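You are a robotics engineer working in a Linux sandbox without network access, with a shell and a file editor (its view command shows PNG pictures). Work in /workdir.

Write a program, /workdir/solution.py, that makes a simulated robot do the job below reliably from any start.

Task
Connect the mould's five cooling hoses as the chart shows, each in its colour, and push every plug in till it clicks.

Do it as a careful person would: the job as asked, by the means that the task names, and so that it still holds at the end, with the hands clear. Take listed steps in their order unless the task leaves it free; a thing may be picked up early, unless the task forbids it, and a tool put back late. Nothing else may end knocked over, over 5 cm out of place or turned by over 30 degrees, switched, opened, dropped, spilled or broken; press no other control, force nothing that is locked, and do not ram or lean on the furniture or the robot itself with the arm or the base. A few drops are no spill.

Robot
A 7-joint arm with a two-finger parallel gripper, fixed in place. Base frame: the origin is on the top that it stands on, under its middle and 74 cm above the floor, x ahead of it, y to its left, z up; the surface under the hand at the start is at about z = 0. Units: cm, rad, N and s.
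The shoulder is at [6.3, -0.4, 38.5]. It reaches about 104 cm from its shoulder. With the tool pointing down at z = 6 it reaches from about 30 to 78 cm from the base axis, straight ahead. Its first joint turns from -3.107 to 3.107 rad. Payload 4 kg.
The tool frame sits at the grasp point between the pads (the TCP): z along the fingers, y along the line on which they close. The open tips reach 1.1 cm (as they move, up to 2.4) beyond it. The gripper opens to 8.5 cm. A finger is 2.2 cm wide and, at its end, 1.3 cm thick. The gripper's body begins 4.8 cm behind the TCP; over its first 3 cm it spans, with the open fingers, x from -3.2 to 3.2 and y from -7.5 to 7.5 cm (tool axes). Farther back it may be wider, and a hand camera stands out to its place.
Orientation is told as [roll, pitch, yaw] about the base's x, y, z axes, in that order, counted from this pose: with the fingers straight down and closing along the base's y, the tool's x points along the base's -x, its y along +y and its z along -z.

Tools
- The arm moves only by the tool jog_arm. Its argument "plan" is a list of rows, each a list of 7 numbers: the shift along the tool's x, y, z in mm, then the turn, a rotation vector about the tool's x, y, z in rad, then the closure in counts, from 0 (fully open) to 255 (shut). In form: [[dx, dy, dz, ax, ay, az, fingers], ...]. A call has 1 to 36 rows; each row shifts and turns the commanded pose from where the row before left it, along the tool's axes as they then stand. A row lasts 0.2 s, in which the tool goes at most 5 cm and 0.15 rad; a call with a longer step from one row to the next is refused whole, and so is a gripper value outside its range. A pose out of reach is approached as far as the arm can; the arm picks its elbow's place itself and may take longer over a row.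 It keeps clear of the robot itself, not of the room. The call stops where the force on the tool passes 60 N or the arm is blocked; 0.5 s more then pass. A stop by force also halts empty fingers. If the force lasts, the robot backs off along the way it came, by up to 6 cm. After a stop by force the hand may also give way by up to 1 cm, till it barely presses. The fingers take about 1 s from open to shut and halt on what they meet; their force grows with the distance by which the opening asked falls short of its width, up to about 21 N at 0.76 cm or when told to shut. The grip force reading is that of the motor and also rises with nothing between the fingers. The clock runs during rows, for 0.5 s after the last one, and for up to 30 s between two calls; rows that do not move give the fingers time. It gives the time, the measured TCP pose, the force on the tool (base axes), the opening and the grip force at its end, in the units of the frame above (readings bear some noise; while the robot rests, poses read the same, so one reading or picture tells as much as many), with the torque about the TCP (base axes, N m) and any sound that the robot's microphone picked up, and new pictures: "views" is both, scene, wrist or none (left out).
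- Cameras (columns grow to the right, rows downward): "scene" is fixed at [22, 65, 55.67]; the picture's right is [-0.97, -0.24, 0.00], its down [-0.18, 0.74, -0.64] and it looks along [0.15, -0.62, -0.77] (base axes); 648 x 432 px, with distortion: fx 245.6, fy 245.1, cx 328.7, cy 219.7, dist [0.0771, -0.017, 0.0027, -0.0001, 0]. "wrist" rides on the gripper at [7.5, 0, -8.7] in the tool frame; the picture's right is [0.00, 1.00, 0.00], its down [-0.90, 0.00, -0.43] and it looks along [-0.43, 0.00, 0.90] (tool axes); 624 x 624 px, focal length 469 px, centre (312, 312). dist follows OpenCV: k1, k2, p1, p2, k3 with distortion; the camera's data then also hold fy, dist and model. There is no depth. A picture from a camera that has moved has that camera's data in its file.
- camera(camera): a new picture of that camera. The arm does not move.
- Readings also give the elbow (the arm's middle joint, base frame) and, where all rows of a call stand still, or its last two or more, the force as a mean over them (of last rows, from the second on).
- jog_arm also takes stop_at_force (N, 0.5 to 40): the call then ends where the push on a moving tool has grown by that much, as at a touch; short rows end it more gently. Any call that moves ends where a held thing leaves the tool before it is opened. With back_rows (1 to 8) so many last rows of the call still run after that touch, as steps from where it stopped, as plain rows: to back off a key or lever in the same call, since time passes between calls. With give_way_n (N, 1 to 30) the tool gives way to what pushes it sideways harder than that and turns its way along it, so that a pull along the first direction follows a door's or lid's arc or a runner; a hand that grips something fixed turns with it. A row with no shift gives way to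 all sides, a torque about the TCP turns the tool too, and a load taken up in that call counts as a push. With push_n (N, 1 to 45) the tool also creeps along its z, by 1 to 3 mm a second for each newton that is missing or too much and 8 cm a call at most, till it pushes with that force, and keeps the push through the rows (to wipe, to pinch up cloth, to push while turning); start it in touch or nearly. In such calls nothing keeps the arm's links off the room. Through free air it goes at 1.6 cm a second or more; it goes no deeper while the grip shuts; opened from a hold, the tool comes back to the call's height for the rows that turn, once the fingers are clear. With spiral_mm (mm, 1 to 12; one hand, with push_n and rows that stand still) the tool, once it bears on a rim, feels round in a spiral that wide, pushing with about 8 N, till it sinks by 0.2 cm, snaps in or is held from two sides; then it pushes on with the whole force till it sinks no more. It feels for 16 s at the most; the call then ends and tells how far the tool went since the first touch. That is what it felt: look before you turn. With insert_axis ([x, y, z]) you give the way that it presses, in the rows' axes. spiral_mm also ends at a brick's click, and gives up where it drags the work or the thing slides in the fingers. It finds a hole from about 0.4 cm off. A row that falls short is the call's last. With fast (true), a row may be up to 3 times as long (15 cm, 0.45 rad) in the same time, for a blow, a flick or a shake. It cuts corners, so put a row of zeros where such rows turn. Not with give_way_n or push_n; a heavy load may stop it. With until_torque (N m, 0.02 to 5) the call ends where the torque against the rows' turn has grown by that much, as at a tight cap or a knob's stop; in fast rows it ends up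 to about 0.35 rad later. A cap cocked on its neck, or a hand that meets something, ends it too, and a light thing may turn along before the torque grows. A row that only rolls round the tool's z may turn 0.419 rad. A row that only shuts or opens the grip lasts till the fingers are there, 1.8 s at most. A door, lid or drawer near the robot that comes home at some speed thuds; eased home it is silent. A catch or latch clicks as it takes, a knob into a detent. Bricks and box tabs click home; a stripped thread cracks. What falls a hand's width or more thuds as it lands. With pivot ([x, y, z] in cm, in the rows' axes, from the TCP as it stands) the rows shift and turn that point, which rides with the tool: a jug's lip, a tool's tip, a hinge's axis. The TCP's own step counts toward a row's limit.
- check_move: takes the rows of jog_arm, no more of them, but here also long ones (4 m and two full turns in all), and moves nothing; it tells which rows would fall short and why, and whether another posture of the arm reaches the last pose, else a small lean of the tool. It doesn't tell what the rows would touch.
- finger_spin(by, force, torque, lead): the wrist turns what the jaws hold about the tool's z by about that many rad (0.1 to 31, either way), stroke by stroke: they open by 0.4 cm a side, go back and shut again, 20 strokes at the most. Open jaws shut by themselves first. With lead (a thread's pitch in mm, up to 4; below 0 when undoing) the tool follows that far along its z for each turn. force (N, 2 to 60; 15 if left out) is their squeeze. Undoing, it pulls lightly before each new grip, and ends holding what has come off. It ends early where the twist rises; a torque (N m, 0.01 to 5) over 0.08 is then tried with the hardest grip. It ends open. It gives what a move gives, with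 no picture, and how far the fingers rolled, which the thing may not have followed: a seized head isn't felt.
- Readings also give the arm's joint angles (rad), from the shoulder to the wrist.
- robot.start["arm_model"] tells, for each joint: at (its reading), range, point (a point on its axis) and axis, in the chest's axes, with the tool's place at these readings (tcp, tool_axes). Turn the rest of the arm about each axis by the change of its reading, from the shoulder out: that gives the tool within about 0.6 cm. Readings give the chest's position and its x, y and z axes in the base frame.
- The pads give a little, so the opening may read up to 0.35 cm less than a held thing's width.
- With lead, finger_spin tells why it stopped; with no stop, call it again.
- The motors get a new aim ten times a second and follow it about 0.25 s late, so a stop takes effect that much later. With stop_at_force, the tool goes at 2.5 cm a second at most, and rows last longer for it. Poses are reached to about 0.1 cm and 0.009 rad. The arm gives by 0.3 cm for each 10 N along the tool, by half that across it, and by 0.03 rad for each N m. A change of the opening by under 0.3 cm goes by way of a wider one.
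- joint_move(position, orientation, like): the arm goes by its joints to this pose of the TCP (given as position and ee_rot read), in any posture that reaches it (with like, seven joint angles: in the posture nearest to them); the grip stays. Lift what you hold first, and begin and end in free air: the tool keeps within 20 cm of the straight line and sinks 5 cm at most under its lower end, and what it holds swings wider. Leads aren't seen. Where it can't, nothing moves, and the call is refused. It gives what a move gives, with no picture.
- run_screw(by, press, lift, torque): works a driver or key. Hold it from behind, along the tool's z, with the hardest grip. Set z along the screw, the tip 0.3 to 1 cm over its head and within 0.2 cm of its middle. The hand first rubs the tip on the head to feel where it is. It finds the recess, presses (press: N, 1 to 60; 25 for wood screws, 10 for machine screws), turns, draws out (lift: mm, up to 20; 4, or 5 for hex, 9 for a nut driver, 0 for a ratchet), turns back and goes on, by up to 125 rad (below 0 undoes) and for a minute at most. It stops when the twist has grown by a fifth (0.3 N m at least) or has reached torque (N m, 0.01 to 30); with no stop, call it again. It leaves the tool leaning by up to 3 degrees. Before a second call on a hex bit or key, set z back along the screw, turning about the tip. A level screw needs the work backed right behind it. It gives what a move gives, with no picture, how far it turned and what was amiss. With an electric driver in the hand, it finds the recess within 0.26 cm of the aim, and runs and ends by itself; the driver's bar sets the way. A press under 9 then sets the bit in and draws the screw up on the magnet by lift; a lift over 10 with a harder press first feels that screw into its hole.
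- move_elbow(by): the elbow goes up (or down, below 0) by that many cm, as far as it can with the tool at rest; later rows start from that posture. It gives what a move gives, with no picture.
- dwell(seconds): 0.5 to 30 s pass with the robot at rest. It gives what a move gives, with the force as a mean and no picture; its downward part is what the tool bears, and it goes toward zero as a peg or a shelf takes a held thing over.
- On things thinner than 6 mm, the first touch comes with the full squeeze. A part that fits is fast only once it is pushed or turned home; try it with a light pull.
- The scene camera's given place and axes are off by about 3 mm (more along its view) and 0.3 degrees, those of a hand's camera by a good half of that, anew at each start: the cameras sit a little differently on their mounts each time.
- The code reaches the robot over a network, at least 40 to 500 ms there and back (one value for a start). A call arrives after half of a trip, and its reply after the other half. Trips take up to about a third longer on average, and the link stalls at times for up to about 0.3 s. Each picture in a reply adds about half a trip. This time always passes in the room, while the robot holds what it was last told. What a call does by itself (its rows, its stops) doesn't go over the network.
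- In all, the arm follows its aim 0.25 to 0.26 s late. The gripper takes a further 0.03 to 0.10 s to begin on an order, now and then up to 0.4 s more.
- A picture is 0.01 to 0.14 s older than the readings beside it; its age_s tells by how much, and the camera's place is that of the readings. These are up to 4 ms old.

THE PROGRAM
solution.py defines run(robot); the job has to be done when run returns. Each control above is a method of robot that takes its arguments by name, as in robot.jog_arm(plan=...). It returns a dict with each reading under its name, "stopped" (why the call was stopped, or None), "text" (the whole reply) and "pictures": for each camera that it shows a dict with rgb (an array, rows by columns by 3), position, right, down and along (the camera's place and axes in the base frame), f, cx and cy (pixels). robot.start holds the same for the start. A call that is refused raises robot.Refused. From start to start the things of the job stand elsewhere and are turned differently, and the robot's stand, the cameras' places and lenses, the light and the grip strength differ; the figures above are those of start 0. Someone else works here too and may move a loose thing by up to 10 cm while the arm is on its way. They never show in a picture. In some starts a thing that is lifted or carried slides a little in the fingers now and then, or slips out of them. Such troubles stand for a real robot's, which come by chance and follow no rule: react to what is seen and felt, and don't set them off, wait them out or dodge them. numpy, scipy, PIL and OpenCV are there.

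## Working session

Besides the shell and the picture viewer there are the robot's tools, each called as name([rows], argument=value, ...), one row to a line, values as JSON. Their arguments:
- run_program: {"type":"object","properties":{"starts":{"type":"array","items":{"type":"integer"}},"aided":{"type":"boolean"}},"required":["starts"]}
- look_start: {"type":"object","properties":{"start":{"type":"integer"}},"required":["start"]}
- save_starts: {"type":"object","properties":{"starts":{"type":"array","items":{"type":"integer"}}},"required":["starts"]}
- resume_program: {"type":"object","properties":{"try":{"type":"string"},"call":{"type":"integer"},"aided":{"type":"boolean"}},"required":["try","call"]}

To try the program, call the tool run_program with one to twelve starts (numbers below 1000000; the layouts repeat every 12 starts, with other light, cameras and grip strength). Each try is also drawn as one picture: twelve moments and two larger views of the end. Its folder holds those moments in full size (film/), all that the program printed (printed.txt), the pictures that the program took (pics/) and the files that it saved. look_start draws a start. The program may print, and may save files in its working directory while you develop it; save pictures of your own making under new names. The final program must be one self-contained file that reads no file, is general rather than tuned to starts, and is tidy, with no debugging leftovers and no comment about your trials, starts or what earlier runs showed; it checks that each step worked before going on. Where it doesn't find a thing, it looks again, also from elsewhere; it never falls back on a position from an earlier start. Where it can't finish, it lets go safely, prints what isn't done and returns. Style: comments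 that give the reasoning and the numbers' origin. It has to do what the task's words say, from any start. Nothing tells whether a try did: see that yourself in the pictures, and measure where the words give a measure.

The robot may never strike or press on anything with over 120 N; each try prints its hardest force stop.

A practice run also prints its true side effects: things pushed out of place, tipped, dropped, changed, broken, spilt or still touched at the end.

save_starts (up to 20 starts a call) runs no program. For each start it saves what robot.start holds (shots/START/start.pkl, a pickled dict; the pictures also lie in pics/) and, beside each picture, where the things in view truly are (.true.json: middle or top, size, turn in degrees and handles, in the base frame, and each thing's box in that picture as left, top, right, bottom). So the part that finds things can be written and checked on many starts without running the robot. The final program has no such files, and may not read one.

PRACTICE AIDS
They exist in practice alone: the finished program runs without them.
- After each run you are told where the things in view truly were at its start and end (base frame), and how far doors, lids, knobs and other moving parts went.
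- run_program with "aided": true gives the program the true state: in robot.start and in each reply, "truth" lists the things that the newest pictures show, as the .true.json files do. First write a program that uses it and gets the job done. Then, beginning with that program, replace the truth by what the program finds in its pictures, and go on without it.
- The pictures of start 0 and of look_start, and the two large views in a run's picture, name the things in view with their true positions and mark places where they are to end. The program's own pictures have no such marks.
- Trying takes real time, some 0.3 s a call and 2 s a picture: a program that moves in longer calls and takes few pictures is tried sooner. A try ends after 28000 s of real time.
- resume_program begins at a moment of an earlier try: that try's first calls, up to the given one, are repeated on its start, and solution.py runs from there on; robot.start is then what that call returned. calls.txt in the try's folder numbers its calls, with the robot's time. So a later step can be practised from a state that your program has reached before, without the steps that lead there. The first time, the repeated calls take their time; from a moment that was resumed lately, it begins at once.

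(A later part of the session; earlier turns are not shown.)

```bash
cd /workdir/dev; cat p7_plan.py
```

```text
# ---------------------------------------------------------------- choosing the next move

DEPTH = PLUG_LENGTH - HEX_END  # of a seated nipple
# A plug to take and the socket for it. risk is the part of the price that moving the hose first could save.
Connect = namedtuple("Connect", "price risk hose end name hold lean")
# A hose to take at one Pose, lift by rise and lay down at another.
Shift = namedtuple("Shift", "price hose hold rise drop tether")


def reachable(planner, p, R, price):
    """Postures for poses that the hand can come to along its fingers, their pose's index and price."""
    kin = planner.kin
    q, owner = kin.postures(p, R) if len(p) else (np.zeros((0, 7)), np.zeros(0, int))
    if not len(q):
        return q, owner, price[owner]
    steps, good = kin.slide(q, (p - 7 * R[:, :, 2])[owner], R[owner])
    good &= (kin.room_to_limits(q) > 0.12) & (planner.gaps(steps[:, -1])[0] > 0.8)
    return q[good], owner[good], (price[owner] + kin.strain(q))[good]


def distinct(q, price, count):
    """The indices of the cheapest postures that aren't much alike."""
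    kept = []
    for i in np.argsort(price):
        if len(kept) < count and np.isfinite(price[i]) and all(norm(q[i] - q[k]) > 0.6 for k in kept):
            kept.append(i)
    return kept


def way_in(planner, hold):
    """For Arm.travel: the way to 7 cm short of a hold."""
    return lambda start: planner.route(start, hold.p[None] - 7 * hold.R[:, 2], hold.R[None], near=hold.q)


class Carriage:
    """The ways in which a plug, held so, can be brought upright before its socket.

    legs holds for each way the postures to go through, prices their prices, and falls the
    direction in which the hose will then leave the socket."""

    def __init__(self, station, hose, end, name, held):
        far, mouth, kin = hose.plugs[1 - end], station.sockets[name], station.arm.kin
        # The short hose hangs clear of the bench from its first plug; the long ones drag their tails.
        hangs = not hose.seated and HOSE_LENGTH[hose.colour] < 30
        reach = HOSE_LENGTH[hose.colour] - 3 if hose.seated else np.inf
        self.planner = station.planner(PLUG_GRIP, hose, held, Tether(far.back, reach, 0.1 if hangs else 1.0))
        side = np.radians(np.arange(15, 166, 15))  # where the hand stands; the front is at 90 degrees
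        R = stood_up(held, station.yaw + side + math.pi)
        tip, outward = held.at(PLUG_LENGTH), heading(station.yaw + side)
        if hangs:  # it falls to where its plug last leant: make that in front of the mould, off the hand
            falls = heading(station.yaw + np.radians(np.where(side < 1.5, 128, 52)))
        else:
            falls = unit((far.back - mouth) * [1, 1, 0]) + 0 * outward
        # A hose that leaves on the hand's side comes to lie on the fingers; a whole arch rises above them.
        apart = np.arccos(np.clip(dot(outward, falls), -1, 1))
        price = (0.4 if hose.seated else 1.0) * (2.5 * np.maximum(0, 1.5 - apart) + 6 * np.maximum(0, 0.7 - apart))
        price += 0.8 * np.abs(side - math.pi / 2) + self.tightness(mouth - R @ tip, R)
        clear = np.flatnonzero(np.isfinite(price))
        q, owner, price = reachable(self.planner, (mouth - R @ tip)[clear], R[clear], price[clear])
        owner, legs, good = clear[owner], [], True
        # The plug is measured again 7 cm before the socket, where its hose doesn't hide it.
        stops = [(mouth + 2 * UP + 7 * outward, R)]
        if hangs:
            stops.append((mouth + 8 * UP + 10 * outward, spin(0.55 * np.cross(UP, falls)) @ R))
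        for at, R in stops if len(q) else ():
            steps, reached = kin.slide(q, (at - R @ tip)[owner], R[owner])
            q, good = steps[:, -1], good & reached & (self.planner.gaps(steps)[0].min(1) > 0.3)
            legs.insert(0, q)
        self.legs = np.stack(legs, 1)[good] if legs else np.zeros((0, 1, 7))
        self.prices, self.falls = (price[good], falls[owner[good]]) if legs else (price, falls[:0])

    def tightness(self, p, R):
        """A price for what is near the hand as it pushes the plug in and leaves it."""
        balls, room = np.r_[finger_balls(READY), HAND_BALLS], self.planner.room
        stops = np.stack([p - DEPTH * UP, p + UP, p + UP - 3.5 * R[:, :, 2], p + UP - 7 * R[:, :, 2]], 1)
        centres = place(balls, stops, R[:, None])
        hard = (room.clearance(centres, balls[:, 3]) + 0.6 * (balls[:, 3] < 0.7)).min((1, 2))
        soft = room.hose_gap(centres, balls[:, 3]).min((1, 2))
        return np.where(hard > 0.3, 2 * np.maximum(0, 0.8 - hard) + 0.8 * np.maximum(0, 1 - soft), np.inf)

    def route(self, start):
        return self.planner.plan(start, self.legs[:, 0], self.prices)

    def start(self, q):
        """The lift from the posture in which the plug is taken and the Route from there, or None."""
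        lift = self.planner.way_out(q, 9, UP)
        route = lift and self.route(lift[1])
        return route and (lift[0], route)


class Chooser:
    """Weighs what can be done next. Whatever it gives has a clear way from beginning to end."""

    def __init__(self, station):
        self.station, self.kin = station, station.arm.kin
        self.misses = []  # (what, where) of the holds tried since a plug was last seated
        self.catches = Counter()  # by colour, how often a hose didn't come along

    def missed(self, what, point):
        return sum(norm(point - where) < 2 for kind, where in self.misses if kind == what)

    def choose(self):
        station = self.station
        # A hose that has held back three times is trapped, and isn't forced.
        trapped = [colour for colour in COLOURS if self.catches[colour] >= 3]
        due = [(hose, names) for hose, names in station.due() if hose.colour not in trapped]
        if not due:
            raise Stuck(f"a {trapped[0]} hose is trapped" if trapped else "the next hose isn't to be seen")
        shifts = sum(kind == "shift" for kind, _ in self.misses)
        # A loose hose on the blocks would be caught under the arches, so it is taken off first.
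        for hose in station.hoses if len(station.home) % 2 == 0 and shifts < 2 else ():
            if not hose.seated and hose.price < SURE + 0.1 and hose.colour not in trapped:
                move = station.astray(hose) and self.shift(hose)
                if move:
                    return move
        best = self.connect(due)
        if best is None or best.risk > 3.5 + 1.5 * shifts:
            hoses = {id(hose): hose for hose, _ in due}.values()
            move = min(filter(None, map(self.shift, hoses)), key=lambda move: move.price, default=None)
            if move and (best is None or move.price + 1 < best.risk):
                return move
        if best is None:
            raise Stuck("no plug can be reached")
        return best

    # Seating a plug.

    def connect(self, due):
        """The cheapest Connect, or None. Ways are worked out only as long as they can still win."""
        plans, best = [], None
        for hose, names in due:
            # The tail of a hose that is begun mustn't be mixed up with a plug of its twin.
            twins = sum(line[0] == hose.colour and not self.station.home.issuperset(line[1:]) for line in CHART) > 1
            if hose.price < (SURE + 0.05 if hose.seated and twins else SURE + 0.2):
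                plans += [plan for end in range(hose.seated, 2) if hose.plugs[end].score > 0
                          for plan in self.holds_for(hose, end, names)]
        planner = self.station.planner(READY)
        for least, plan, carriage in sorted(plans, key=lambda entry: entry[0])[:24]:
            if best and least > best.price - 0.5:
                break
            start = carriage.start(plan.hold.q)
            log('  prove', plan.hose.colour, plan.end, plan.name, 'least %.1f risk %.1f' % (least, plan.risk), start and 'total %.1f' % (plan.price + start[1].price))
            if start and (best is None or plan.price + start[1].price < best.price):
                if way_in(planner, plan.hold)(self.station.arm.q):
                    best = plan._replace(price=plan.price + start[1].price)
        return best

    def holds_for(self, hose, end, names):
        """For good holds on a plug: the least whole price, the Connect without its way, the Carriage."""
        station, plug = self.station, hose.plugs[end]
        p, R, price, lean = plug_holds(station.room(hose, plug.at(2.7)), plug)
        q, owner, price = reachable(station.planner(READY), p[:24], R[:24], price[:24])
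        price = price + 3.0 * self.missed("connect", plug.at(2.7)) + 6 * max(0.0, hose.price - 0.35)
        for name in names if len(q) else ():
            extra, least, carriages = self.aftermath(hose, end, name), np.full(len(q), np.inf), {}
            for value in np.unique(lean[owner]):
                some = np.flatnonzero(lean[owner] == value)
                carriage = carriages[value] = Carriage(station, hose, end, name, plug.in_tool(p[owner[some[0]]], R[owner[some[0]]]))
                if len(carriage.legs):
                    least[some] = (0.6 * norm(q[some, None] - carriage.legs[:, 0]) + carriage.prices).min(1)
            for i in distinct(q, price + least, 7):
                k = owner[i]
                plan = Connect(price[i] + extra, price[i] + 0.3 * extra, hose, end, name, Pose(p[k], R[k], q[i]), lean[k])
                yield plan.price + least[i], plan, carriages[lean[k]]

    def prospect(self, room, plug):
        """The price of the best hold that the arm would have on a plug; 6 if it had none."""
        p, R, price, _ = plug_holds(room, plug, LEANS[[0, 3, 5]], ROLLS[:24:2])
        return min([6.0, *reachable(self.station.planner(READY), p[:5], R[:5], price[:5])[2]])

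    def aftermath(self, hose, end, name):
        """A price for what seating a hose's first plug does to its tail and to other hoses."""
        if hose.seated:
            return 0.0
        station, far, mouth = self.station, hose.plugs[1 - end], self.station.sockets[name]
        line, price = resample(hose.line, 0.3), 0.0
        for other in station.hoses:
            if other is not hose and not other.seated:
                apart, index = cKDTree(line[:, :2]).query(resample(other.line, 0.3)[:, :2])
                over = (resample(other.line, 0.3)[:, 2] - line[index, 2])[apart < 0.4]
                price += 2.0 * (len(over) > 0 and over.max() > 0.3)  # it would be lifted along
        if HOSE_LENGTH[hose.colour] < 30:
            return price
        # A tail that has to be pushed may buckle and end anywhere; one that is drawn follows.
        way, along = (far.back - mouth) * [1, 1, 0], unit((far.back - hose.plugs[end].back) * [1, 1, 0])
        price += 0.25 * max(0.0, TAIL[hose.colour][0] - way @ along - 3)
        tail = drooping(seated(hose.colour, name, station.sockets), unit(way)).plugs[1]
        over_edge = max(0.0, station.local(tail.at(PLUG_LENGTH))[1] - station.edge - 1)
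        return price + 0.6 * self.prospect(station.room(hose), tail) + 0.7 * over_edge

    # Moving a hose so that its plugs lie free.

    def layings(self, hose):
        """(price, turn, Hose) for the best places to lay a hose down, the cheapest first.

        A hose with a seated plug is swung round that plug, a loose one is laid along the bench."""
        station, room, spine = self.station, self.station.room(hose), hose.spine()
        flat = hose.plain and not station.astray(hose)
        if hose.seated:
            pivot = hose.plugs[0].back
            way = unit((spine[round(hose.shown * (len(spine) - 1))] - pivot) * [1, 1, 0])
            shape = hose if flat else drooping(hose.plugs[0], way)
            now = wrap(bearing(way) - station.yaw - math.pi / 2)  # counted from the front
            motions = [(turn, pivot) for turn in np.radians(np.arange(-78, 79, 6)) - now if abs(turn) > 0.08 or not flat]
        else:
            middle, length = len(spine) // 2, HOSE_LENGTH[hose.colour]
            pivot = spine[middle] * [1, 1, 0]
            way = unit(((spine[-1] - spine[0]) if flat else spine[middle + 1] - spine[middle - 1]) * [1, 1, 0])
            ends = [Plug(hose.colour, pivot + 0.8 * UP + sign * length / 2 * way, sign * way) for sign in (-1, 1)]
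            shape = hose if flat else guessed(ends)
            square = wrap(2 * (station.yaw - bearing(way))) / 2
            motions = [(square + turn, station.world((u, v, 0))) for turn in (0, 0.15, -0.15)
                       for u in (-18, -11, -4) for v in (11, 14, 17, 20, 23)]
        rated = []
        for turn, at in motions:
            new = shape.moved(at - spin(UP * turn) @ pivot, spin(UP * turn))
            v = station.local(new.body()[:, :3])[:, 1]
            price = 0.03 * new.plugs[1].apart(shape.plugs[1]) + max(0.0, v.max() - station.edge + 1)
            price += 0.0 if hose.seated else 0.5 * max(0.0, 9 - v.min())
            for plug in new.plugs[hose.seated:] if price < 6 else ():
                # It won't land exactly there, so the places to either side count too.
                for side in (-1.5, 0, 1.5):
                    near = plug.moved(side * square_to(plug.axis)[0], np.eye(3))
                    price += min([6.0, *plug_holds(room, near, LEANS[[0, 3]], ROLLS[:24:3])[2]]) / 5 / (2 - hose.seated)
            rated.append((price, turn, new))
        rated = [(price + 0.4 * np.mean([self.prospect(room, plug) for plug in new.plugs[hose.seated:]]), turn, new)
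                 for price, turn, new in sorted(rated, key=lambda entry: entry[0])[:8]]
        return sorted(rated, key=lambda entry: entry[0])

    def shift(self, hose):
        """The best Shift for a hose, or None."""
        station, spine = self.station, hose.spine()
        room, planner = station.room(hose), station.planner(READY)
        usable = np.arange(6 * hose.seated, round(hose.shown * (len(spine) - 1)) + (1 if hose.shown == 1 else -1))
        if not len(usable):
            return None
        # A thin hose turns to fit the pads, so they may be set askew to keep the hand off a block.
        index, sign, askew = (grid.ravel() for grid in np.meshgrid(usable, (-1, 1), (0, -0.5, 0.5)))
        axes = sign[:, None] * (spin(askew[:, None] * UP) @ unit(np.gradient(spine, axis=0))[index, :, None])[..., 0]
        p, R, which, lean, depth = holds(room, spine[index], axes, LEANS[[0, 3, 5]], ROLLS[:24:3], 1.5)
        index, astray = index[which], station.astray(hose)
        # The farther from the pinch, the more a plug lags behind.
        lag = STRIDE * (len(spine) - 1 - index if hose.seated else 0.6 * np.abs(index - len(spine) / 2))
        price = crowding(room, p, R) + 0.15 * lag + np.abs(askew[which]) + 0.5 * lean + 2 * self.missed("shift", p)
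        # A traced hose may lie 1 cm lower than it seems; the pads should reach past it even so.
        price += 3 * np.maximum(0, 0.25 - depth - np.clip(spine[index, 2] - HOSE_RADIUS, 0, 1) * R[:, 2, 2] / np.cos(lean))
        order = [i for i in np.argsort(price) if price[i] < np.inf][:200]
        p, R, price, index, lag = p[order], R[order], price[order], index[order], lag[order]
        for worth, turn, new in self.layings(hose)[:4] if order else ():
            p1, R1 = new.spine()[index] + (p - spine[index]) @ spin(UP * turn).T, spin(UP * turn) @ R
            p1[:, 2] = np.maximum(p1[:, 2], 1.1 - place(finger_balls(READY), 0 * p1, R1)[..., 2].min(1))
            total = price + np.minimum(crowding(room, p1 + UP, R1), 9)
            best = np.argsort(total)[:30]
            q, owner, total = reachable(planner, p[best], R[best], total[best])
            if not len(q):
                continue
            owner = best[owner]
            steps, good = self.kin.slide(q, p1[owner], R1[owner])
            good &= planner.gaps(steps[:, -1])[0] > 0
            for k in distinct(q, np.where(good, total, np.inf), 5):
                i = owner[k]
                # 5 cm clear the other hoses, and more does if a tail droops beyond the pinch.
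                # From behind the blocks, the tail has to pass over them.
                rise = max(5.0, hose.seated * (3 + 0.6 * min(lag[i], 15)), astray * (28 - p[i, 2]))
                tether = Tether(hose.plugs[0].back, STRIDE * index[i] - 4, 1.0) if hose.seated else Tether(p[i], np.inf, 0.0)
                while rise > 4 and norm(p[i] + rise * UP - tether.point) > tether.reach:
                    rise -= 1
                move = Shift(worth + 0.3 * total[k], hose, Pose(p[i], R[i], q[k]), rise, Pose(p1[i], R1[i], steps[k, -1]), tether)
                if self.way_over(move, q[k]) and way_in(planner, move.hold)(station.arm.q):
                    log('  shift', hose.colour, 'price %.1f %.1f' % (worth, total[k]), 'turn %.0f rise %.0f' % (math.degrees(turn), rise), station.local(p[i]), '->', station.local(p1[i]))
                    return move
        return None

    def way_over(self, move, q):
        """A Shift's Planner, its lift from the posture q and, for Arm.travel, its way on; or None."""
        planner, (p, R, near) = self.station.planner(HOSE_GRIP, move.hose, tether=move.tether), move.drop

        def find(start):
            return planner.route(start, p[None] + min(move.rise, 10) * UP, R[None], near=near)

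        lift = planner.way_out(q, move.rise, UP)
        return lift and find(lift[1]) and (planner, lift[0], find)
```

```bash
cd /workdir/dev; cat p8_job.py; cat x1.py; cat ed.py; cat lg.sh sm.sh
```

```text
# ---------------------------------------------------------------- the work

class Job:
    PATIENCE = 9  # moves in a row that seat no plug
    ON_SLEEVE = (1.25, 1.66)  # a held sleeve reads 1.4 to 1.55 cm; more is the hex or a plug gripped askew

    def __init__(self, robot):
        self.arm = Arm(robot)
        self.station = Station(self.arm)
        self.chooser = Chooser(self.station)
        self.taken = None  # for what is in the fingers: the Pose at which it was taken, and its Planner

    def work(self):
        arm, station = self.arm, self.station
        arm.line(arm.p + 8 * UP, step=4)
        station.survey(station.find())
        most = idle = troubles = vain = 0
        while len(station.home) < 2 * len(CHART):
            if idle >= self.PATIENCE:
                raise Stuck("the work doesn't get on")
            move = None
            try:
                move = self.chooser.choose()
                (self.connect if isinstance(move, Connect) else self.shift)(move)
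                troubles = vain = 0
            except (Stuck, arm.robot.Refused) as trouble:
                troubles, vain = troubles + 1, 0 if move else vain + 1
                if vain >= 3:  # three looks in a row have shown nothing to try
                    raise
                if isinstance(trouble, Caught):
                    self.chooser.catches[move.hose.colour] += 1
                print(f"Looking again: {trouble}.")
                log('TROUBLE', trouble); log_scene(self)
                self.let_go()
            idle, most = (0 if len(station.home) > most else idle + 1), max(most, len(station.home))
            station.survey(widely=troubles > 1)

    def grip(self, p, R, slack, openings):
        """Come in along the fingers to within slack of a pose, shut them, and check what they hold."""
        arm = self.arm
        arm.line(p - 3 * R[:, 2], R, stop_at_force=12)
        if not arm.stopped:
            arm.line(p, R, step=0.35, rest=1, stop_at_force=8)
        if not arm.stopped and norm(p - arm.p) > 0.07:
            arm.nudge(p - arm.p, stop_at_force=8)
        log('  at grip', arm.R.T @ (arm.p - p), arm.stopped)
        if norm(p - arm.p) > slack:
            raise Stuck("something is in the fingers' way")
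        arm.fingers(0)
        log('  opening', arm.opening)
        if not openings[0] < arm.opening < openings[1]:
            raise Stuck("the fingers didn't close on what they were to take")

    def shift(self, move):
        """Take a hose and lay it down elsewhere."""
        arm = self.arm
        log('SHIFT', move.hose.colour)
        self.chooser.misses.append(("shift", move.hold.p))
        arm.fingers(READY)
        arm.travel(way_in(self.station.planner(READY), move.hold))
        self.grip(move.hold.p, move.hold.R, 1.2, (0.4, 1.9))  # the hose reads 0.65 cm, a hex 1.8
        way = self.chooser.way_over(move, arm.q)
        if not way:
            raise NoWay("there is no clear way for the hose")
        self.carry(move.hose, *way)
        arm.line(move.drop.p, move.drop.R, step=1.0, stop_at_force=6)
        self.release()

    def carry(self, hose, planner, lift, find):
        """Lift what the fingers hold and take it along a Route; by feel, if it was caught before."""
        arm = self.arm
        self.taken = (Pose(arm.p, arm.R, arm.q), planner)
        arm.draw(arm.p + lift)
        return arm.travel(find, by_feel=self.chooser.catches[hose.colour] > 0)

    def release(self):
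        """Open a little, so as to catch nothing beside the fingers, and draw them back."""
        arm = self.arm
        self.taken = None
        arm.fingers(READY + 0.5)
        arm.line(arm.p - 7 * arm.R[:, 2])

    def connect(self, move):
        """Take a plug, carry it to its socket and seat it."""
        arm, station, (_, _, hose, end, name, _, _) = self.arm, self.station, move
        log('CONNECT', hose.colour, end, name, 'price %.1f risk %.1f lean %.0f' % (move.price, move.risk, math.degrees(move.lean)))
        self.chooser.misses.append(("connect", hose.plugs[end].at(2.7)))
        held = self.take(move)
        carriage = Carriage(station, hose, end, name, held)
        start = carriage.start(arm.q)
        if not start:
            raise NoWay(f"there is no clear way to socket {name}")
        way = self.carry(hose, carriage.planner, start[0], carriage.route).index
        for posture in carriage.legs[way, 1:]:
            arm.read(arm.robot.dwell(seconds=2.0))  # the hanging hose swings to its side
            arm.follow(np.linspace(arm.q, posture, 5))
        outward, fall = -unit(arm.R[:, 2] * [1, 1, 0]), carriage.falls[way]
        log('  side %.0f fall %.0f' % tuple(np.degrees(wrap(bearing(np.array([outward, fall])) - station.yaw))))
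        self.seat(self.check_held(held), held, name)
        log_scene(self)
        station.home.add(name)
        self.chooser.misses.clear()
        self.chooser.catches[hose.colour] = min(1, self.chooser.catches[hose.colour])
        plug = seated(hose.colour, name, station.sockets)
        station.hoses.remove(hose)
        station.hoses.append(guessed([hose.plugs[0], plug]) if hose.seated else drooping(plug, fall))
        self.release()
        # The hose may lie on the hand, which therefore leaves level and away from it.
        self.withdraw(10, outward + 0.2 * UP - 0.9 * (fall - outward * (fall @ outward)) / max(0.3, norm(np.cross(fall, outward))))
        log_scene(self)

    def withdraw(self, length, liked):
        way = self.station.planner(self.arm.opening).way_out(self.arm.q, length, liked)
        if way:
            self.arm.line(self.arm.p + way[0])

    def take(self, move):
        """Measure a plug from two places near it, grip it, and give its pose in the tool's frame."""
        arm, station, (p, R, q), plug = self.arm, self.station, move.hold, move.hose.plugs[move.end]
        roll, back = (grid.ravel() for grid in np.meshgrid([0.45, -0.45, 0.28, -0.28], [9.0, 14.0]))
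        rolled = spin(roll[:, None] * plug.axis)
        aside = plug.back + rolled @ (p - plug.back) - back[:, None] * (rolled @ R[:, 2])
        planner, views = station.planner(READY), []
        arm.fingers(READY)
        with contextlib.suppress(NoWay):  # one picture will do, if less well
            arm.travel(lambda start: planner.route(start, aside, rolled @ R, 0.1 * back - 3 * np.abs(roll), q))
            views.append(station.picture())
        arm.travel(way_in(planner, move.hold))
        views.append(station.picture())
        seen = fit_plug(views, plug, FINE)
        log_plug(self, 'close', seen, plug, views)
        if seen.score < 0.4 or seen.apart(plug) > 1.8:
            raise Stuck("the plug isn't where it was")
        # Measured from so near, the plug's place needs less to spare than when the hold was chosen.
        ps, Rs, price, _ = plug_holds(station.room(move.hose, plug.at(2.7)), seen, [move.lean], grace=0.12)
        if not len(ps) or norm(turn_between(R, Rs)).min() > 0.5:
            raise Stuck("the plug lies too tight")
        best = (price + 8 * norm(turn_between(R, Rs))).argmin()
        self.grip(ps[best], Rs[best], 0.6, self.ON_SLEEVE)
        return centred(seen.in_tool(arm.p, arm.R))

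    def check_held(self, held):
        """The held plug as it sits now: it may have slid."""
        arm = self.arm
        view = self.station.picture(fingers_hide=False)
        seen = fit_held(view, held.moved(arm.p, arm.R), arm.R)
        log_plug(self, 'held', seen, held.moved(arm.p, arm.R), [view])
        if arm.opening < 1.1 or seen.score < 0.3:
            raise Stuck("the plug has slipped out of the fingers")
        seen = centred(seen.in_tool(arm.p, arm.R))
        # Farther out, the pads would bear on the sleeve's tapered end and let the plug pivot.
        if abs((seen.back - held.back) @ held.axis) > 0.65:
            raise Stuck("the plug has slid in the fingers")
        return seen

    def seat(self, held, proper, name):
        """Push the held plug into its socket till it clicks, and try it; proper is the hold as planned."""
        arm, mouth = self.arm, self.station.sockets[name]
        inward = unit(arm.R[:, 2] * [1, 1, 0])
        R = stood_up(held, bearing(inward[None]))[0]

        def tip():
            return arm.p + arm.R @ held.at(PLUG_LENGTH) - mouth

        def push(length, force):
            arm.line(arm.p - length * UP, step=0.1, stop_at_force=force)
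            log('  push', force, tip(), arm.heard, bool(arm.stopped))
            return "snap" in arm.heard

        arm.line(mouth + 1.5 * UP - R @ held.at(PLUG_LENGTH), R, step=1.5)
        # The picture leaves the tip's place along the fingers least sure, so feel along that line.
        for along in (0.0, 0.22, -0.22, 0.44, -0.44, 0.7, -0.7):
            aim = along * inward + 0.4 * UP
            if tip()[2] < 0.2:
                arm.line(arm.p + (0.4 - tip()[2]) * UP, R, step=0.6)
            arm.line(arm.p + aim - tip(), R, step=0.6)
            arm.nudge((aim - tip()) * [1, 1, 0])
            clicked = push(1.5, 9)
            if clicked or tip()[2] < -0.45:
                break
        else:
            raise Stuck(f"the plug didn't find socket {name}")
        # The catch takes at 13 to 17 N. More is no use once the fingers have slid down the plug.
        clicked = clicked or push(2.4, 20) or (tip()[2] > -DEPTH - 0.8 and push(2.4, 32))
        if not clicked:
            # It jams if it sits askew in the fingers. The socket holds it upright while they take it anew.
            depth, held, R = min(-tip()[2], 1.0), proper, stood_up(proper, bearing(inward[None]))[0]
            arm.fingers(READY)
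            arm.line(mouth - depth * UP - R @ held.at(PLUG_LENGTH), R, step=0.3, rest=1, stop_at_force=8)
            arm.fingers(0)
            log('  regrip', arm.opening)
            if not (self.ON_SLEEVE[0] < arm.opening < self.ON_SLEEVE[1] and (push(2.4, 20) or push(2.4, 32))):
                raise Stuck(f"the plug didn't click in socket {name}")
        # A locked plug holds the hand back; a loose one comes out with under 2 N.
        arm.line(arm.p + 1.5 * UP, step=0.1, stop_at_force=5)
        log('  pull', tip(), arm.heard, arm.stopped)
        if not arm.stopped or arm.opening < 1.1:
            raise Stuck(f"the plug isn't locked in socket {name}")
        push(1.5, 10)  # back through the catch's play

    def let_go(self):
        """Lay what is held back where it was taken, open the fingers and take the hand away."""
        arm = self.arm
        if self.taken and arm.opening > 0.4:
            (p, R, q), planner = self.taken
            with contextlib.suppress(Stuck):
                if any(norm(arm.p - at) < 5 for at in self.station.sockets.values()):
                    arm.line(arm.p + 3 * UP, step=0.3, stop_at_force=8)  # out of the socket first
                    if arm.stopped:
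                        raise Stuck("the plug is held fast")
                if norm(arm.p - p) > 10:
                    arm.travel(lambda start: planner.route(start, p[None] + 8 * UP, R[None], near=q))
                arm.line(p + 0.3 * UP, R, step=1.0, stop_at_force=6)
        self.taken = None
        if arm.closure == 255:
            arm.fingers(READY + 0.5)
        if arm.p[2] < 28:
            self.withdraw(8, -arm.R[:, 2])


def run(robot):
    job = Job(robot)
    try:
        job.work()
    except (Stuck, robot.Refused) as trouble:
        print(f"Giving up: {trouble}.")
        log('GIVING UP', trouble)
        job.let_go()
    for colour, *names in CHART:
        if not job.station.home.issuperset(names):
            print(f"Not done: the {colour} hose from {names[0]} to {names[1]}.")
    log('END', sorted(job.station.home), 'cpu %.0f' % time.process_time())
def run(robot):
    job = Job(robot); arm, st = job.arm, job.station
    arm.line(arm.p + 8 * UP, step=4); st.survey(st.find())
    move = job.chooser.choose()
    if not isinstance(move, Connect): job.shift(move); st.survey(); move = job.chooser.choose()
    def leave(length, liked):
        outward = -unit(arm.R[:, 2] * [1, 1, 0]); side = np.cross(UP, outward)
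        liked = liked - 2 * side * (liked @ side)   # the wrong way
        arm.line(arm.p + st.planner(arm.opening).way_out(arm.q, length, liked)[0]); log_scene(job)
        for k in range(4):
            way = st.planner(arm.opening).way_out(arm.q, 8, UP + 0.4 * outward)
            arm.line(arm.p + way[0], step=1.0, stop_at_force=4)
            log('rise', k, way[0] @ st.axes, st.local(arm.p), arm.stopped, arm.heard); log_scene(job)
            if arm.stopped: break
    job.withdraw = leave
    job.connect(move)
    st.survey()
def sub(f, a, b):
    s = open(f).read(); assert s.count(a) == 1, (f, a[:60], s.count(a)); open(f, 'w').write(s.replace(a, b))
def cut(f, a, b, new):
    """replace from the start of a up to (not including) b"""
    s = open(f).read(); assert s.count(a) == 1, (f, a[:60], s.count(a)); i = s.index(a); j = s.index(b, i + 1) if b else len(s); open(f, 'w').write(s[:i] + new + s[j:])
# condensed log: lg.sh run start from to width
grep -v '^  prove\|^  pull\|^  scene\|^calib' runs/$1_start$2/log.txt | awk '/^    [rb]|^  (push|at grip|opening|side|close|held)/{sub(/^ +/,""); printf " | %s", $0; next} {printf "\n%s", $0}' | sed -e 's/ top [0-9]*//g; s/ cpu [0-9]*//; s/  */ /g; s/stopped in row \([0-9]*\)[^|]*/STOP\1 /g; s/\[ /[/g' | cut -c1-${5:-250} | sed -n "$3,$4p"
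# one line per try: sm.sh run
for d in /workdir/runs/$1_start*; do echo -n "${d##*start}: "; awk '/^CONNECT/{printf " %s/%s:", $4, $10} /^  push/{printf "%s", ($2==9?"p":$2==20?"P":"X"); if ($0 ~ /snap/) printf "!"} /^  regrip/{printf "R"} /^SHIFT/{printf " shift-%s", $2} /^HEARD/{printf "<%s>", $2} /^STOPPED/{printf "<S>"} /^TROUBLE/{printf "(T)"}' $d/log.txt; echo; done
```

```bash
cd /workdir/dev; cat p4_plug.py
```

```text
# ---------------------------------------------------------------- plugs in pictures

class Plug:
    """A plug's colour, the point where the hose enters it, and its axis towards the tip."""

    def __init__(self, colour, back, axis, score=0.0, socket=None):
        self.colour, self.back, self.axis = colour, np.asarray(back, float), unit(axis)
        self.score, self.socket = score, socket

    def moved(self, p, R):
        return Plug(self.colour, p + R @ self.back, R @ self.axis, self.score, self.socket)

    def in_tool(self, p, R):
        return self.moved(-R.T @ p, R.T)

    def at(self, s):
        return self.back + np.multiply.outer(s, self.axis)

    def apart(self, other):
        ends = np.array([0.0, PLUG_LENGTH])
        return norm(self.at(ends) - other.at(ends)).max()


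def outline():
    """Points on the edges of a plug as a camera sees it. Each row holds the place (along the
    plug, sideways, towards the camera), the outward normal (along, sideways) and a weight."""
    def flank(s, radius, weight=1.0):
        return [(s, side * radius, 0, 0, side, weight) for side in (-1, 1)]

    def ring(s, radius, angles, out, weight):
        return [(s, radius * math.sin(a), radius * math.cos(a), out, 0, weight) for a in angles]

    sleeve = [row for s in (0.9, 1.5, 2.1, 2.7) for row in flank(s, SLEEVE_RADIUS)]
    sleeve += flank(0.3, 0.65) + flank(-0.4, HOSE_RADIUS)
    sleeve += ring(SLEEVE_END, SLEEVE_RADIUS, (-0.7, -0.3, 0.3, 0.7), 1, 1.5)
    sleeve += ring(0.0, 0.58, (-1.1, -0.5, 0.5, 1.1), -1, 1.0)
    brass = flank(3.7, HEX_RADIUS, 0.5) + flank(4.5, NIPPLE_RADIUS) + flank(5.0, NIPPLE_RADIUS)
    brass += ring(SLEEVE_END, SLEEVE_RADIUS, (-0.7, 0.7), -1, 0.5)
    brass += ring(PLUG_LENGTH, 0.3, (-0.5, 0.5), 1, 2.0)
    return np.array(sleeve + brass), len(sleeve)


OUTLINE, SLEEVE_ROWS = outline()


def plug_scores(views, colour, back, axis, reach, sharp=0.0):
    """How well plug poses fit the pictures, from 0 to 1.

    Colours are compared reach cm inside and outside the outline. Highlights and reflections
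    blur those, so a share of the score (sharp) can go to any step in the raw picture."""
    s, side, near, out_s, out_side, weight = OUTLINE.T
    total, count = 0.0, 0.0
    for view in views:
        ray = unit(back + 2.7 * axis - view.eye)
        sideways = unit(np.cross(axis, ray))
        # A tip that points at the camera shows its far rim in outline.
        lift = near * np.where(s == PLUG_LENGTH, np.sign(dot(ray, axis))[:, None], 1)
        frame = np.stack([axis, sideways, np.cross(axis, sideways)], 1)
        points = back[:, None] + np.stack([s + 0 * lift, side + 0 * lift, lift], -1) @ frame
        uv = view.project(points)
        normal = view.project(points + 0.1 * np.c_[out_s, out_side, 0 * s] @ frame) - uv
        length = norm(normal)[..., None] + 1e-6
        step = normal / length * np.maximum(1.2, 10 * reach * length)
        both = np.stack([uv - step, uv + step])
        inside, outside = np.concatenate([lookup(view.maps[colour], both[:, :, :SLEEVE_ROWS]),
                                          lookup(view.maps["brass"], both[:, :, SLEEVE_ROWS:])], -1)
        fit = inside - outside
        if sharp:
            inside, outside = lookup(view.rgb, np.stack([uv - normal / length, uv + normal / length]))
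            contrast = norm(inside - outside) / (norm(inside + outside) + 0.15)
            fit = (1 - sharp) * fit + sharp * 1.5 * contrast / (contrast + 0.15)
        seen = weight * view.shows(points, uv) / weight.sum()
        total, count = total + (seen * fit).sum(1), count + seen.sum(1)
    return total / np.maximum(count, min(2, len(views)))


def climb(score, x, spread, rounds, rng):
    """Random search for the best score near x, narrowing as the best samples gather."""
    scatter = np.diag(spread)
    for _ in range(rounds):
        tries = x + rng.standard_normal((100, len(x))) @ scatter
        best = tries[np.argsort(-score(tries))[:14]]
        steps, x = best - x, best.mean(0)
        scatter = np.linalg.cholesky(0.7 * steps.T @ steps / 14 + 0.3 * scatter.T @ scatter).T
    return x


def fit_plug(views, plug, stages):
    """Refine a plug's pose. A stage is (reach, sharp) for plug_scores and a search radius."""
    rng = np.random.default_rng(0)
    views = [view for view in views if view.shows(plug.at(np.array([0.0, 2.7, 5.0]))).any()] or views
    for reach, sharp, radius in stages:
        middle, axis, turns = plug.at(2.7), plug.axis, np.array(square_to(plug.axis))

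        def pose(x):
            tilted = unit(axis + x[:, 3:] @ turns)
            return middle + x[:, :3] - 2.7 * tilted, tilted

        def score(x):
            back, tilted = pose(x)
            sunk = np.maximum(0, 0.7 - back[:, 2] - tilted[:, 2] * np.array([[0.75], [HEX_END]])).max(0)
            return plug_scores(views, plug.colour, back, tilted, reach, sharp) - 0.5 * sunk

        back, axis = pose(climb(score, np.zeros(5), radius * np.array([1, 1, 1, 0.4, 0.4]), 6, rng)[None])
        plug = Plug(plug.colour, back[0], axis[0])
    plug.score = plug_scores(views, plug.colour, plug.back[None], plug.axis[None], 0.25)[0]
    return plug


ROUGH = ((0.35, 0.0, 0.5), (0.15, 0.0, 0.2))
FINE = ((0.4, 0.0, 0.6), (0.15, 0.0, 0.2), (0.1, 0.6, 0.07))


def fit_held(view, plug, R):
    """Refine the pose of a plug between the pads, which leave it only their own plane.

    One picture tells its distance by its length, but its tilt only faintly, so it is taken
    to have stayed as it was unless the picture says otherwise."""
    rng, flat = np.random.default_rng(0), R[:, 1]
    frame = np.array([plug.axis, np.cross(flat, plug.axis), flat])

    def pose(x):
        axis = unit(plug.axis + x[:, 3:] @ frame[1:])
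        return plug.at(2.2) + x[:, :3] @ frame - 2.2 * axis, axis

    def score(x, reach, sharp):
        unlikely = np.log1p((x / [0.4, 0.12, 0.12, 0.015, 0.03]) ** 2).sum(1)
        return plug_scores([view], plug.colour, *pose(x), reach, sharp) - 0.012 * unlikely

    slides = np.arange(-2.0, 2.1, 0.1)[:, None] * np.eye(5)[0]
    x = slides[score(slides, 0.3, 0.0).argmax()]
    for reach, sharp, radius in ((0.25, 0.0, 0.3), (0.12, 0.5, 0.2), (0.1, 0.75, 0.1)):
        x = climb(lambda y: score(y, reach, sharp), x, radius * np.array([0.6, 1, 0.3, 0.3, 0.1]), 9, rng)
    back, axis = pose(x[None])
    return Plug(plug.colour, back[0], axis[0], plug_scores([view], plug.colour, back, axis, 0.25)[0])


def sphere(count):
    """Directions spread evenly on a spiral."""
    z = 1 - (2 * np.arange(count) + 1) / count
    return heading(2.39996 * np.arange(count)) * np.sqrt(1 - z * z)[:, None] + z[:, None] * UP


def share(views, name, points):
    """The part of the pictures showing these points in which they are of that colour."""
    seen = np.array([view.shows(points) for view in views])
    return (seen * [view.at(name, points) for view in views]).sum(0) / np.maximum(seen.sum(0), 2)


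def plug_guesses(views, sockets):
    """Rough plug poses, the best first: brass that the pictures agree on, a sleeve behind it."""
    spots = [np.zeros((0, 3))]
    for view in views:
        blobs = view.maps["fitting"]
        peaks = np.argwhere((blobs > 0.45) & (blobs == cv2.dilate(blobs, np.ones((9, 9)))))[:150, ::-1]
        if len(peaks):
            along = view.on_level(peaks[:, None], np.arange(0.75, 25, 0.3)[:, None])
            spots.append(along[np.arange(len(peaks)), share(views, "fitting", along).argmax(1)])
    spots = np.concatenate(spots)
    spots = spots[norm((spots[:, None] - (sockets - UP)) * [1, 1, 0.8]).min(-1) > 1.5]
    if not len(spots):
        return []
    agreed, kept = share(views, "fitting", spots), []
    for i in np.argsort(-agreed):
        if agreed[i] > 0.3 and (not kept or norm(spots[kept] - spots[i]).min() > 0.7):
            kept.append(i)
    spots, axes, guesses = spots[kept[:120]], sphere(200), []
    behind = spots[:, None, None] - axes[:, None] * np.array([[1.8], [3.0]])
    for colour in COLOURS if kept else ():
        sleeve = (share(views, colour, behind) * (behind[..., 2] > 0.1)).mean(-1)
        spot, way = np.nonzero((sleeve > 0.45) & (sleeve >= np.sort(sleeve, 1)[:, -6, None]))
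        if len(spot):
            spot, way, s = np.tile(spot, 3), np.tile(way, 3), np.repeat([3.5, 4.1, 4.7], len(spot))
            back = spots[spot] - s[:, None] * axes[way]
            scores = plug_scores(views, colour, back, axes[way], 0.45)
            best = [max(np.flatnonzero(spot == i), key=scores.__getitem__) for i in set(spot)]
            guesses += [Plug(colour, back[i], axes[way[i]], scores[i]) for i in best if scores[i] > 0.22]
    return sorted(guesses, key=lambda guess: -guess.score)


# ---------------------------------------------------------------- hoses in pictures

STRIDE = 1.5  # of a traced hose
SURE = 0.42  # a hose that is plain in the pictures comes to a price of 0.1 to 0.3, a lost one to over 0.5


def trail_maps(view):
    """For each colour, the price of a hose's centre line at each pixel: 0 on the middle of a
    thin stripe of it, 1 on plain ground, between on wide fields and under other hoses."""
    masks = {c: cv2.morphologyEx((view.maps[c] > 0.5).astype(np.uint8), cv2.MORPH_CLOSE, np.ones((3, 3)))
             for c in COLOURS}
    anything = cv2.dilate(np.maximum.reduce([*masks.values(), view.maps["fitting"] > 0.3]), np.ones((3, 3)))
    for colour, mask in masks.items():
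        inside = cv2.distanceTransform(mask, cv2.DIST_L2, 5)
        outside = cv2.distanceTransform(1 - mask, cv2.DIST_L2, 5)
        widest = cv2.dilate(inside, np.ones((13, 13)))
        price = np.where(mask, 0.4 * (1 - inside / np.maximum(widest, 1)), np.minimum(0.4 + outside / 8, 1))
        price = np.where(mask & (widest > 12), 0.35, np.where(anything, np.minimum(price, 0.6), price))
        view.maps[colour + " trail"] = cv2.GaussianBlur(price.astype(np.float32), (0, 0), 1.0)


def trail_price(views, colour, points):
    total, count = 0.0, 0.0
    for view in views:
        uv = view.project(points)
        seen = view.shows(points, uv)
        total, count = total + seen * lookup(view.maps[colour + " trail"], uv), count + seen
    # What fewer than two pictures show is neither ruled out nor confirmed.
    missing = np.maximum(0, 2.2 - count)
    return (total + 0.7 * missing) / (count + missing)


def rank_in_cell(keys):
    """For each row, how many earlier rows round to the same whole numbers."""
    cells = np.round(keys).astype(np.int64) @ (997 ** np.arange(keys.shape[1]))
    order = np.argsort(cells, kind="stable")
    rank = np.empty(len(cells), int)
    rank[order] = np.arange(len(cells)) - np.searchsorted(cells[order], cells[order])
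    return rank


def trace(views, plug, room, goal=None):
    """Follow the hose from a plug for its whole length, keeping the best ways at each stride.

    goal is the far plug, if known. Gives the ways, each running two strides on into the
    far plug, and their mean prices."""
    rng = np.random.default_rng(0)
    ways, heads, bends, prices = plug.back[None, None], -plug.axis[None], np.zeros((1, 3)), np.zeros(1)
    strides = round(HOSE_LENGTH[plug.colour] / STRIDE)
    stride = HOSE_LENGTH[plug.colour] / strides
    for left in range(strides - 1, -3, -1):
        parent = np.repeat(np.arange(len(ways)), max(8, 2400 // len(ways)))
        # A springy hose changes its bend but slowly.
        change = rng.standard_normal((len(parent), 3)) * rng.choice([0.08, 0.25], (len(parent), 1))
        head = unit(heads[parent] + 0.7 * bends[parent] + change)
        bend, point = head - heads[parent], ways[parent, -1] + head * stride
        price = prices[parent] + trail_price(views, plug.colour, point)
        price += 0.6 * dot(bend, bend) + 1.4 * norm(bend - 0.7 * bends[parent]) ** 2
        price += 2 * np.maximum(0, 0.3 - np.minimum(point[:, 2], room.distance(point) + 0.5))
        price += 0.2 * np.maximum(0, point[:, 2] - 14 - 0.4 * HOSE_LENGTH[plug.colour])  # no arch is higher
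        ahead = np.maximum(0, norm(point - goal.back) - stride * abs(left) - 1.5) if goal else 0.0
        # No place may hold many ways, so that both branches at a crossing live on.
        keep = np.argsort(price + ahead)
        keep = keep[rank_in_cell(np.c_[point / 0.3, head / 0.25][keep]) == 0]
        keep = keep[rank_in_cell(point[keep] / 1.5) < 20][:300]
        ways = np.concatenate([ways[parent[keep]], point[keep, None]], 1)
        heads, bends, prices = head[keep], bend[keep], price[keep]
    return ways, prices / (strides + 2)


class Hose:
    """A hose as the pictures show it: its centre line, a Plug at either end (a seated one
    first), a price that tells how poorly they show it, and the share of it that they bear out."""

    def __init__(self, line, plugs, price, shown=1.0):
        self.line, self.plugs, self.price, self.shown = line, plugs, price, shown
        self.colour, self.seated = plugs[0].colour, sum(plug.socket is not None for plug in plugs)
        self.plain = price < SURE and min(plug.score for plug in plugs) > 0.45

    def moved(self, p, R):
        return Hose(self.line @ R.T + p, [plug.moved(p, R) for plug in self.plugs], self.price)

    def spine(self):
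        """Points about a stride apart from sleeve to sleeve, as many for all hoses of a colour."""
        line = resample(np.r_[[self.plugs[0].at(2.2)], self.line, [self.plugs[1].at(2.2)]], 0.1)
        return line[np.linspace(0, len(line) - 1, round(HOSE_LENGTH[self.colour] / STRIDE) + 4).astype(int)]

    def body(self):
        """Balls (x, y, z, radius) that fill the hose and its plugs."""
        s = np.array([0.6, 1.3, 2.0, 2.7, 3.5, 4.3, 5.0])
        line = resample(self.line, 0.5)
        return np.concatenate([np.c_[line, np.full(len(line), HOSE_RADIUS)]] + [
            np.c_[plug.at(s), np.where(s < HEX_END, 0.8, NIPPLE_RADIUS)] for plug in self.plugs])


def seated(colour, name, sockets):
    """The plug that is home in a socket: its hex rests on the mouth."""
    return Plug(colour, sockets[name] + HEX_END * UP, -UP, 0.85, name)


def curve(plugs, bulge):
    """A hose that leaves both plugs in line with them, as a Bezier curve; bulge sets its length."""
    t = np.linspace(0, 1, 25)[:, None]
    a, b, c, d = plugs[0].back, plugs[0].at(-bulge), plugs[1].at(-bulge), plugs[1].back
    return (1 - t) ** 3 * a + 3 * t * (1 - t) * ((1 - t) * b + t * c) + t ** 3 * d


def guessed(plugs):
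    """The hose between two plugs as it would run by itself."""
    length = HOSE_LENGTH[plugs[0].colour]
    lines = [curve(plugs, bulge) for bulge in np.linspace(0.1, 0.8, 22) * length]
    return Hose(min(lines, key=lambda line: abs(norm(np.diff(line, axis=0)).sum() - length)), plugs, 0.5)


def drooping(plug, way):
    """The hose from a seated plug as it would come to rest towards a level direction."""
    span, dip = TAIL[plug.colour]
    back = plug.back * [1, 1, 0] + span * way + (0.8 + 5 * math.sin(dip)) * UP
    return guessed([plug, Plug(plug.colour, back, way * math.cos(dip) - UP * math.sin(dip))])


def loose_plugs(views, sockets):
    tried, plugs = [], []
    for guess in plug_guesses(views, sockets):
        if len(tried) < 22 and not (any(p.colour == guess.colour and p.apart(guess) < 1.5 for p in tried) or any(
                p.score > 0.7 and norm(p.at(3.8) - guess.at(3.8)) < 1.2 for p in tried)):
            tried.append(fit_plug(views, guess, ROUGH))
    for plug in sorted(tried, key=lambda p: -p.score):
        if plug.score > 0.4 and all(norm(plug.at(3.8) - other.at(3.8)) > 1.1 for other in plugs):
            plugs.append(plug)
    return plugs


def far_plug(views, colour, ways, prices):
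    """The plug that best ends one of the traced ways; its score is 0 where none is seen."""
    # The strides don't measure the length exactly, so it may sit a little either way.
    way, shift = np.repeat(np.arange(len(ways)), 5), np.tile([-1.6, -0.8, 0, 0.8, 1.6], len(ways))
    axis = unit(ways[way, -1] - ways[way, -3])
    back = ways[way, -3] + shift[:, None] * axis
    best = (plug_scores(views, colour, back, axis, 0.45) - 4 * prices[way]).argmax()
    far = fit_plug(views, Plug(colour, back[best], axis[best]), ROUGH)
    return far if far.score > 0.3 else Plug(colour, ways[way[best], -3], axis[best])


def hose_options(views, room, plug, ends, known):
    """The hose from a plug to each of the ends that it may have; known if there is but one."""
    ways, prices = trace(views, plug, room, ends[0] if known else None)
    if not known:
        far = far_plug(views, plug.colour, ways, prices)
        ends = ends + [far] * all(far.apart(end) > 2 for end in ends)
    for end in ends:
        miss = np.maximum(0, norm(ways[:, -3] - end.back) - 1.2) + norm(unit(ways[:, -1] - ways[:, -3]) - end.axis)
        best = (prices + 0.05 * miss).argmin()
        if miss[best] < 4:
            line = np.r_[ways[best, :-3], [end.back]]
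            price = prices[best] + 0.05 * miss[best] + 0.2 * (1.7 - plug.score - end.score)
            shown = np.cumsum(0.45 - trail_price(views, plug.colour, line)).argmax() / (len(line) - 1)
            yield Hose(line[::-1], [end, plug], price) if end.socket else Hose(line, [plug, end], price, shown)


def seen_again(views, hose):
    """A hose of the last look, priced by the new pictures; a fresh trace is to be preferred."""
    plugs = [plug if plug.socket else fit_plug(views, plug, ROUGH[1:]) for plug in hose.plugs]
    price = trail_price(views, hose.colour, hose.line).mean() + 0.2 * (1.7 - sum(plug.score for plug in plugs)) + 0.12
    return Hose(hose.line, plugs, min(price, 0.48) if hose.seated == 2 else price)


def find_hoses(views, room, sockets, home, before):
    """All hoses that the pictures show; home names the sockets that have their plugs."""
    def gain(choice):
        total = sum(0.6 + 0.3 * hose.seated - hose.price for hose in choice)
        for one, other in itertools.combinations(choice, 2):
            if any(norm(a.at(2.7) - b.at(2.7)) < 1.1 for a in one.plugs for b in other.plugs):
                return -1.0
            total -= 0.4 * np.mean(cKDTree(resample(one.line, 0.3)).query(other.line)[0] < 0.5)
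        return total

    def names(plugs):
        return {plug.socket for plug in plugs if plug.socket}

    plugs, hoses = loose_plugs(views, np.array(list(sockets.values()))), []
    for colour in COLOURS:
        lines = [[seated(colour, name, sockets) for name in line[1:] if name in home]
                 for line in CHART if line[0] == colour]
        ends = [line[0] for line in lines if len(line) == 1]
        wanted = sum(2 - len(line) for line in lines)
        ends += [plug for plug in plugs if plug.colour == colour][:wanted + bool(wanted)]
        options = [seen_again(views, hose) for hose in before if hose.colour == colour
                   and (hose.plain or hose.seated == 2) and names(hose.plugs) in map(names, lines)]
        for line in lines:
            if len(line) == 2:
                options += [guessed(line), *hose_options(views, room, line[0], line[1:], True),
                            *hose_options(views, room, line[1], line[:1], True)]
        for plug in ends:
            partners = [end for end in ends if end is not plug and not (end.socket and plug.socket)]
            options += hose_options(views, room, plug, partners, False)
        choices = (choice for size in range(len(lines) + 1) for choice in itertools.combinations(options, size))
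        # No more hoses can lie loose than the chart has lines not yet begun.
        hoses += max((choice for choice in choices if sum(not hose.seated for hose in choice) <= lines.count([])), key=gain)
    return hoses
```

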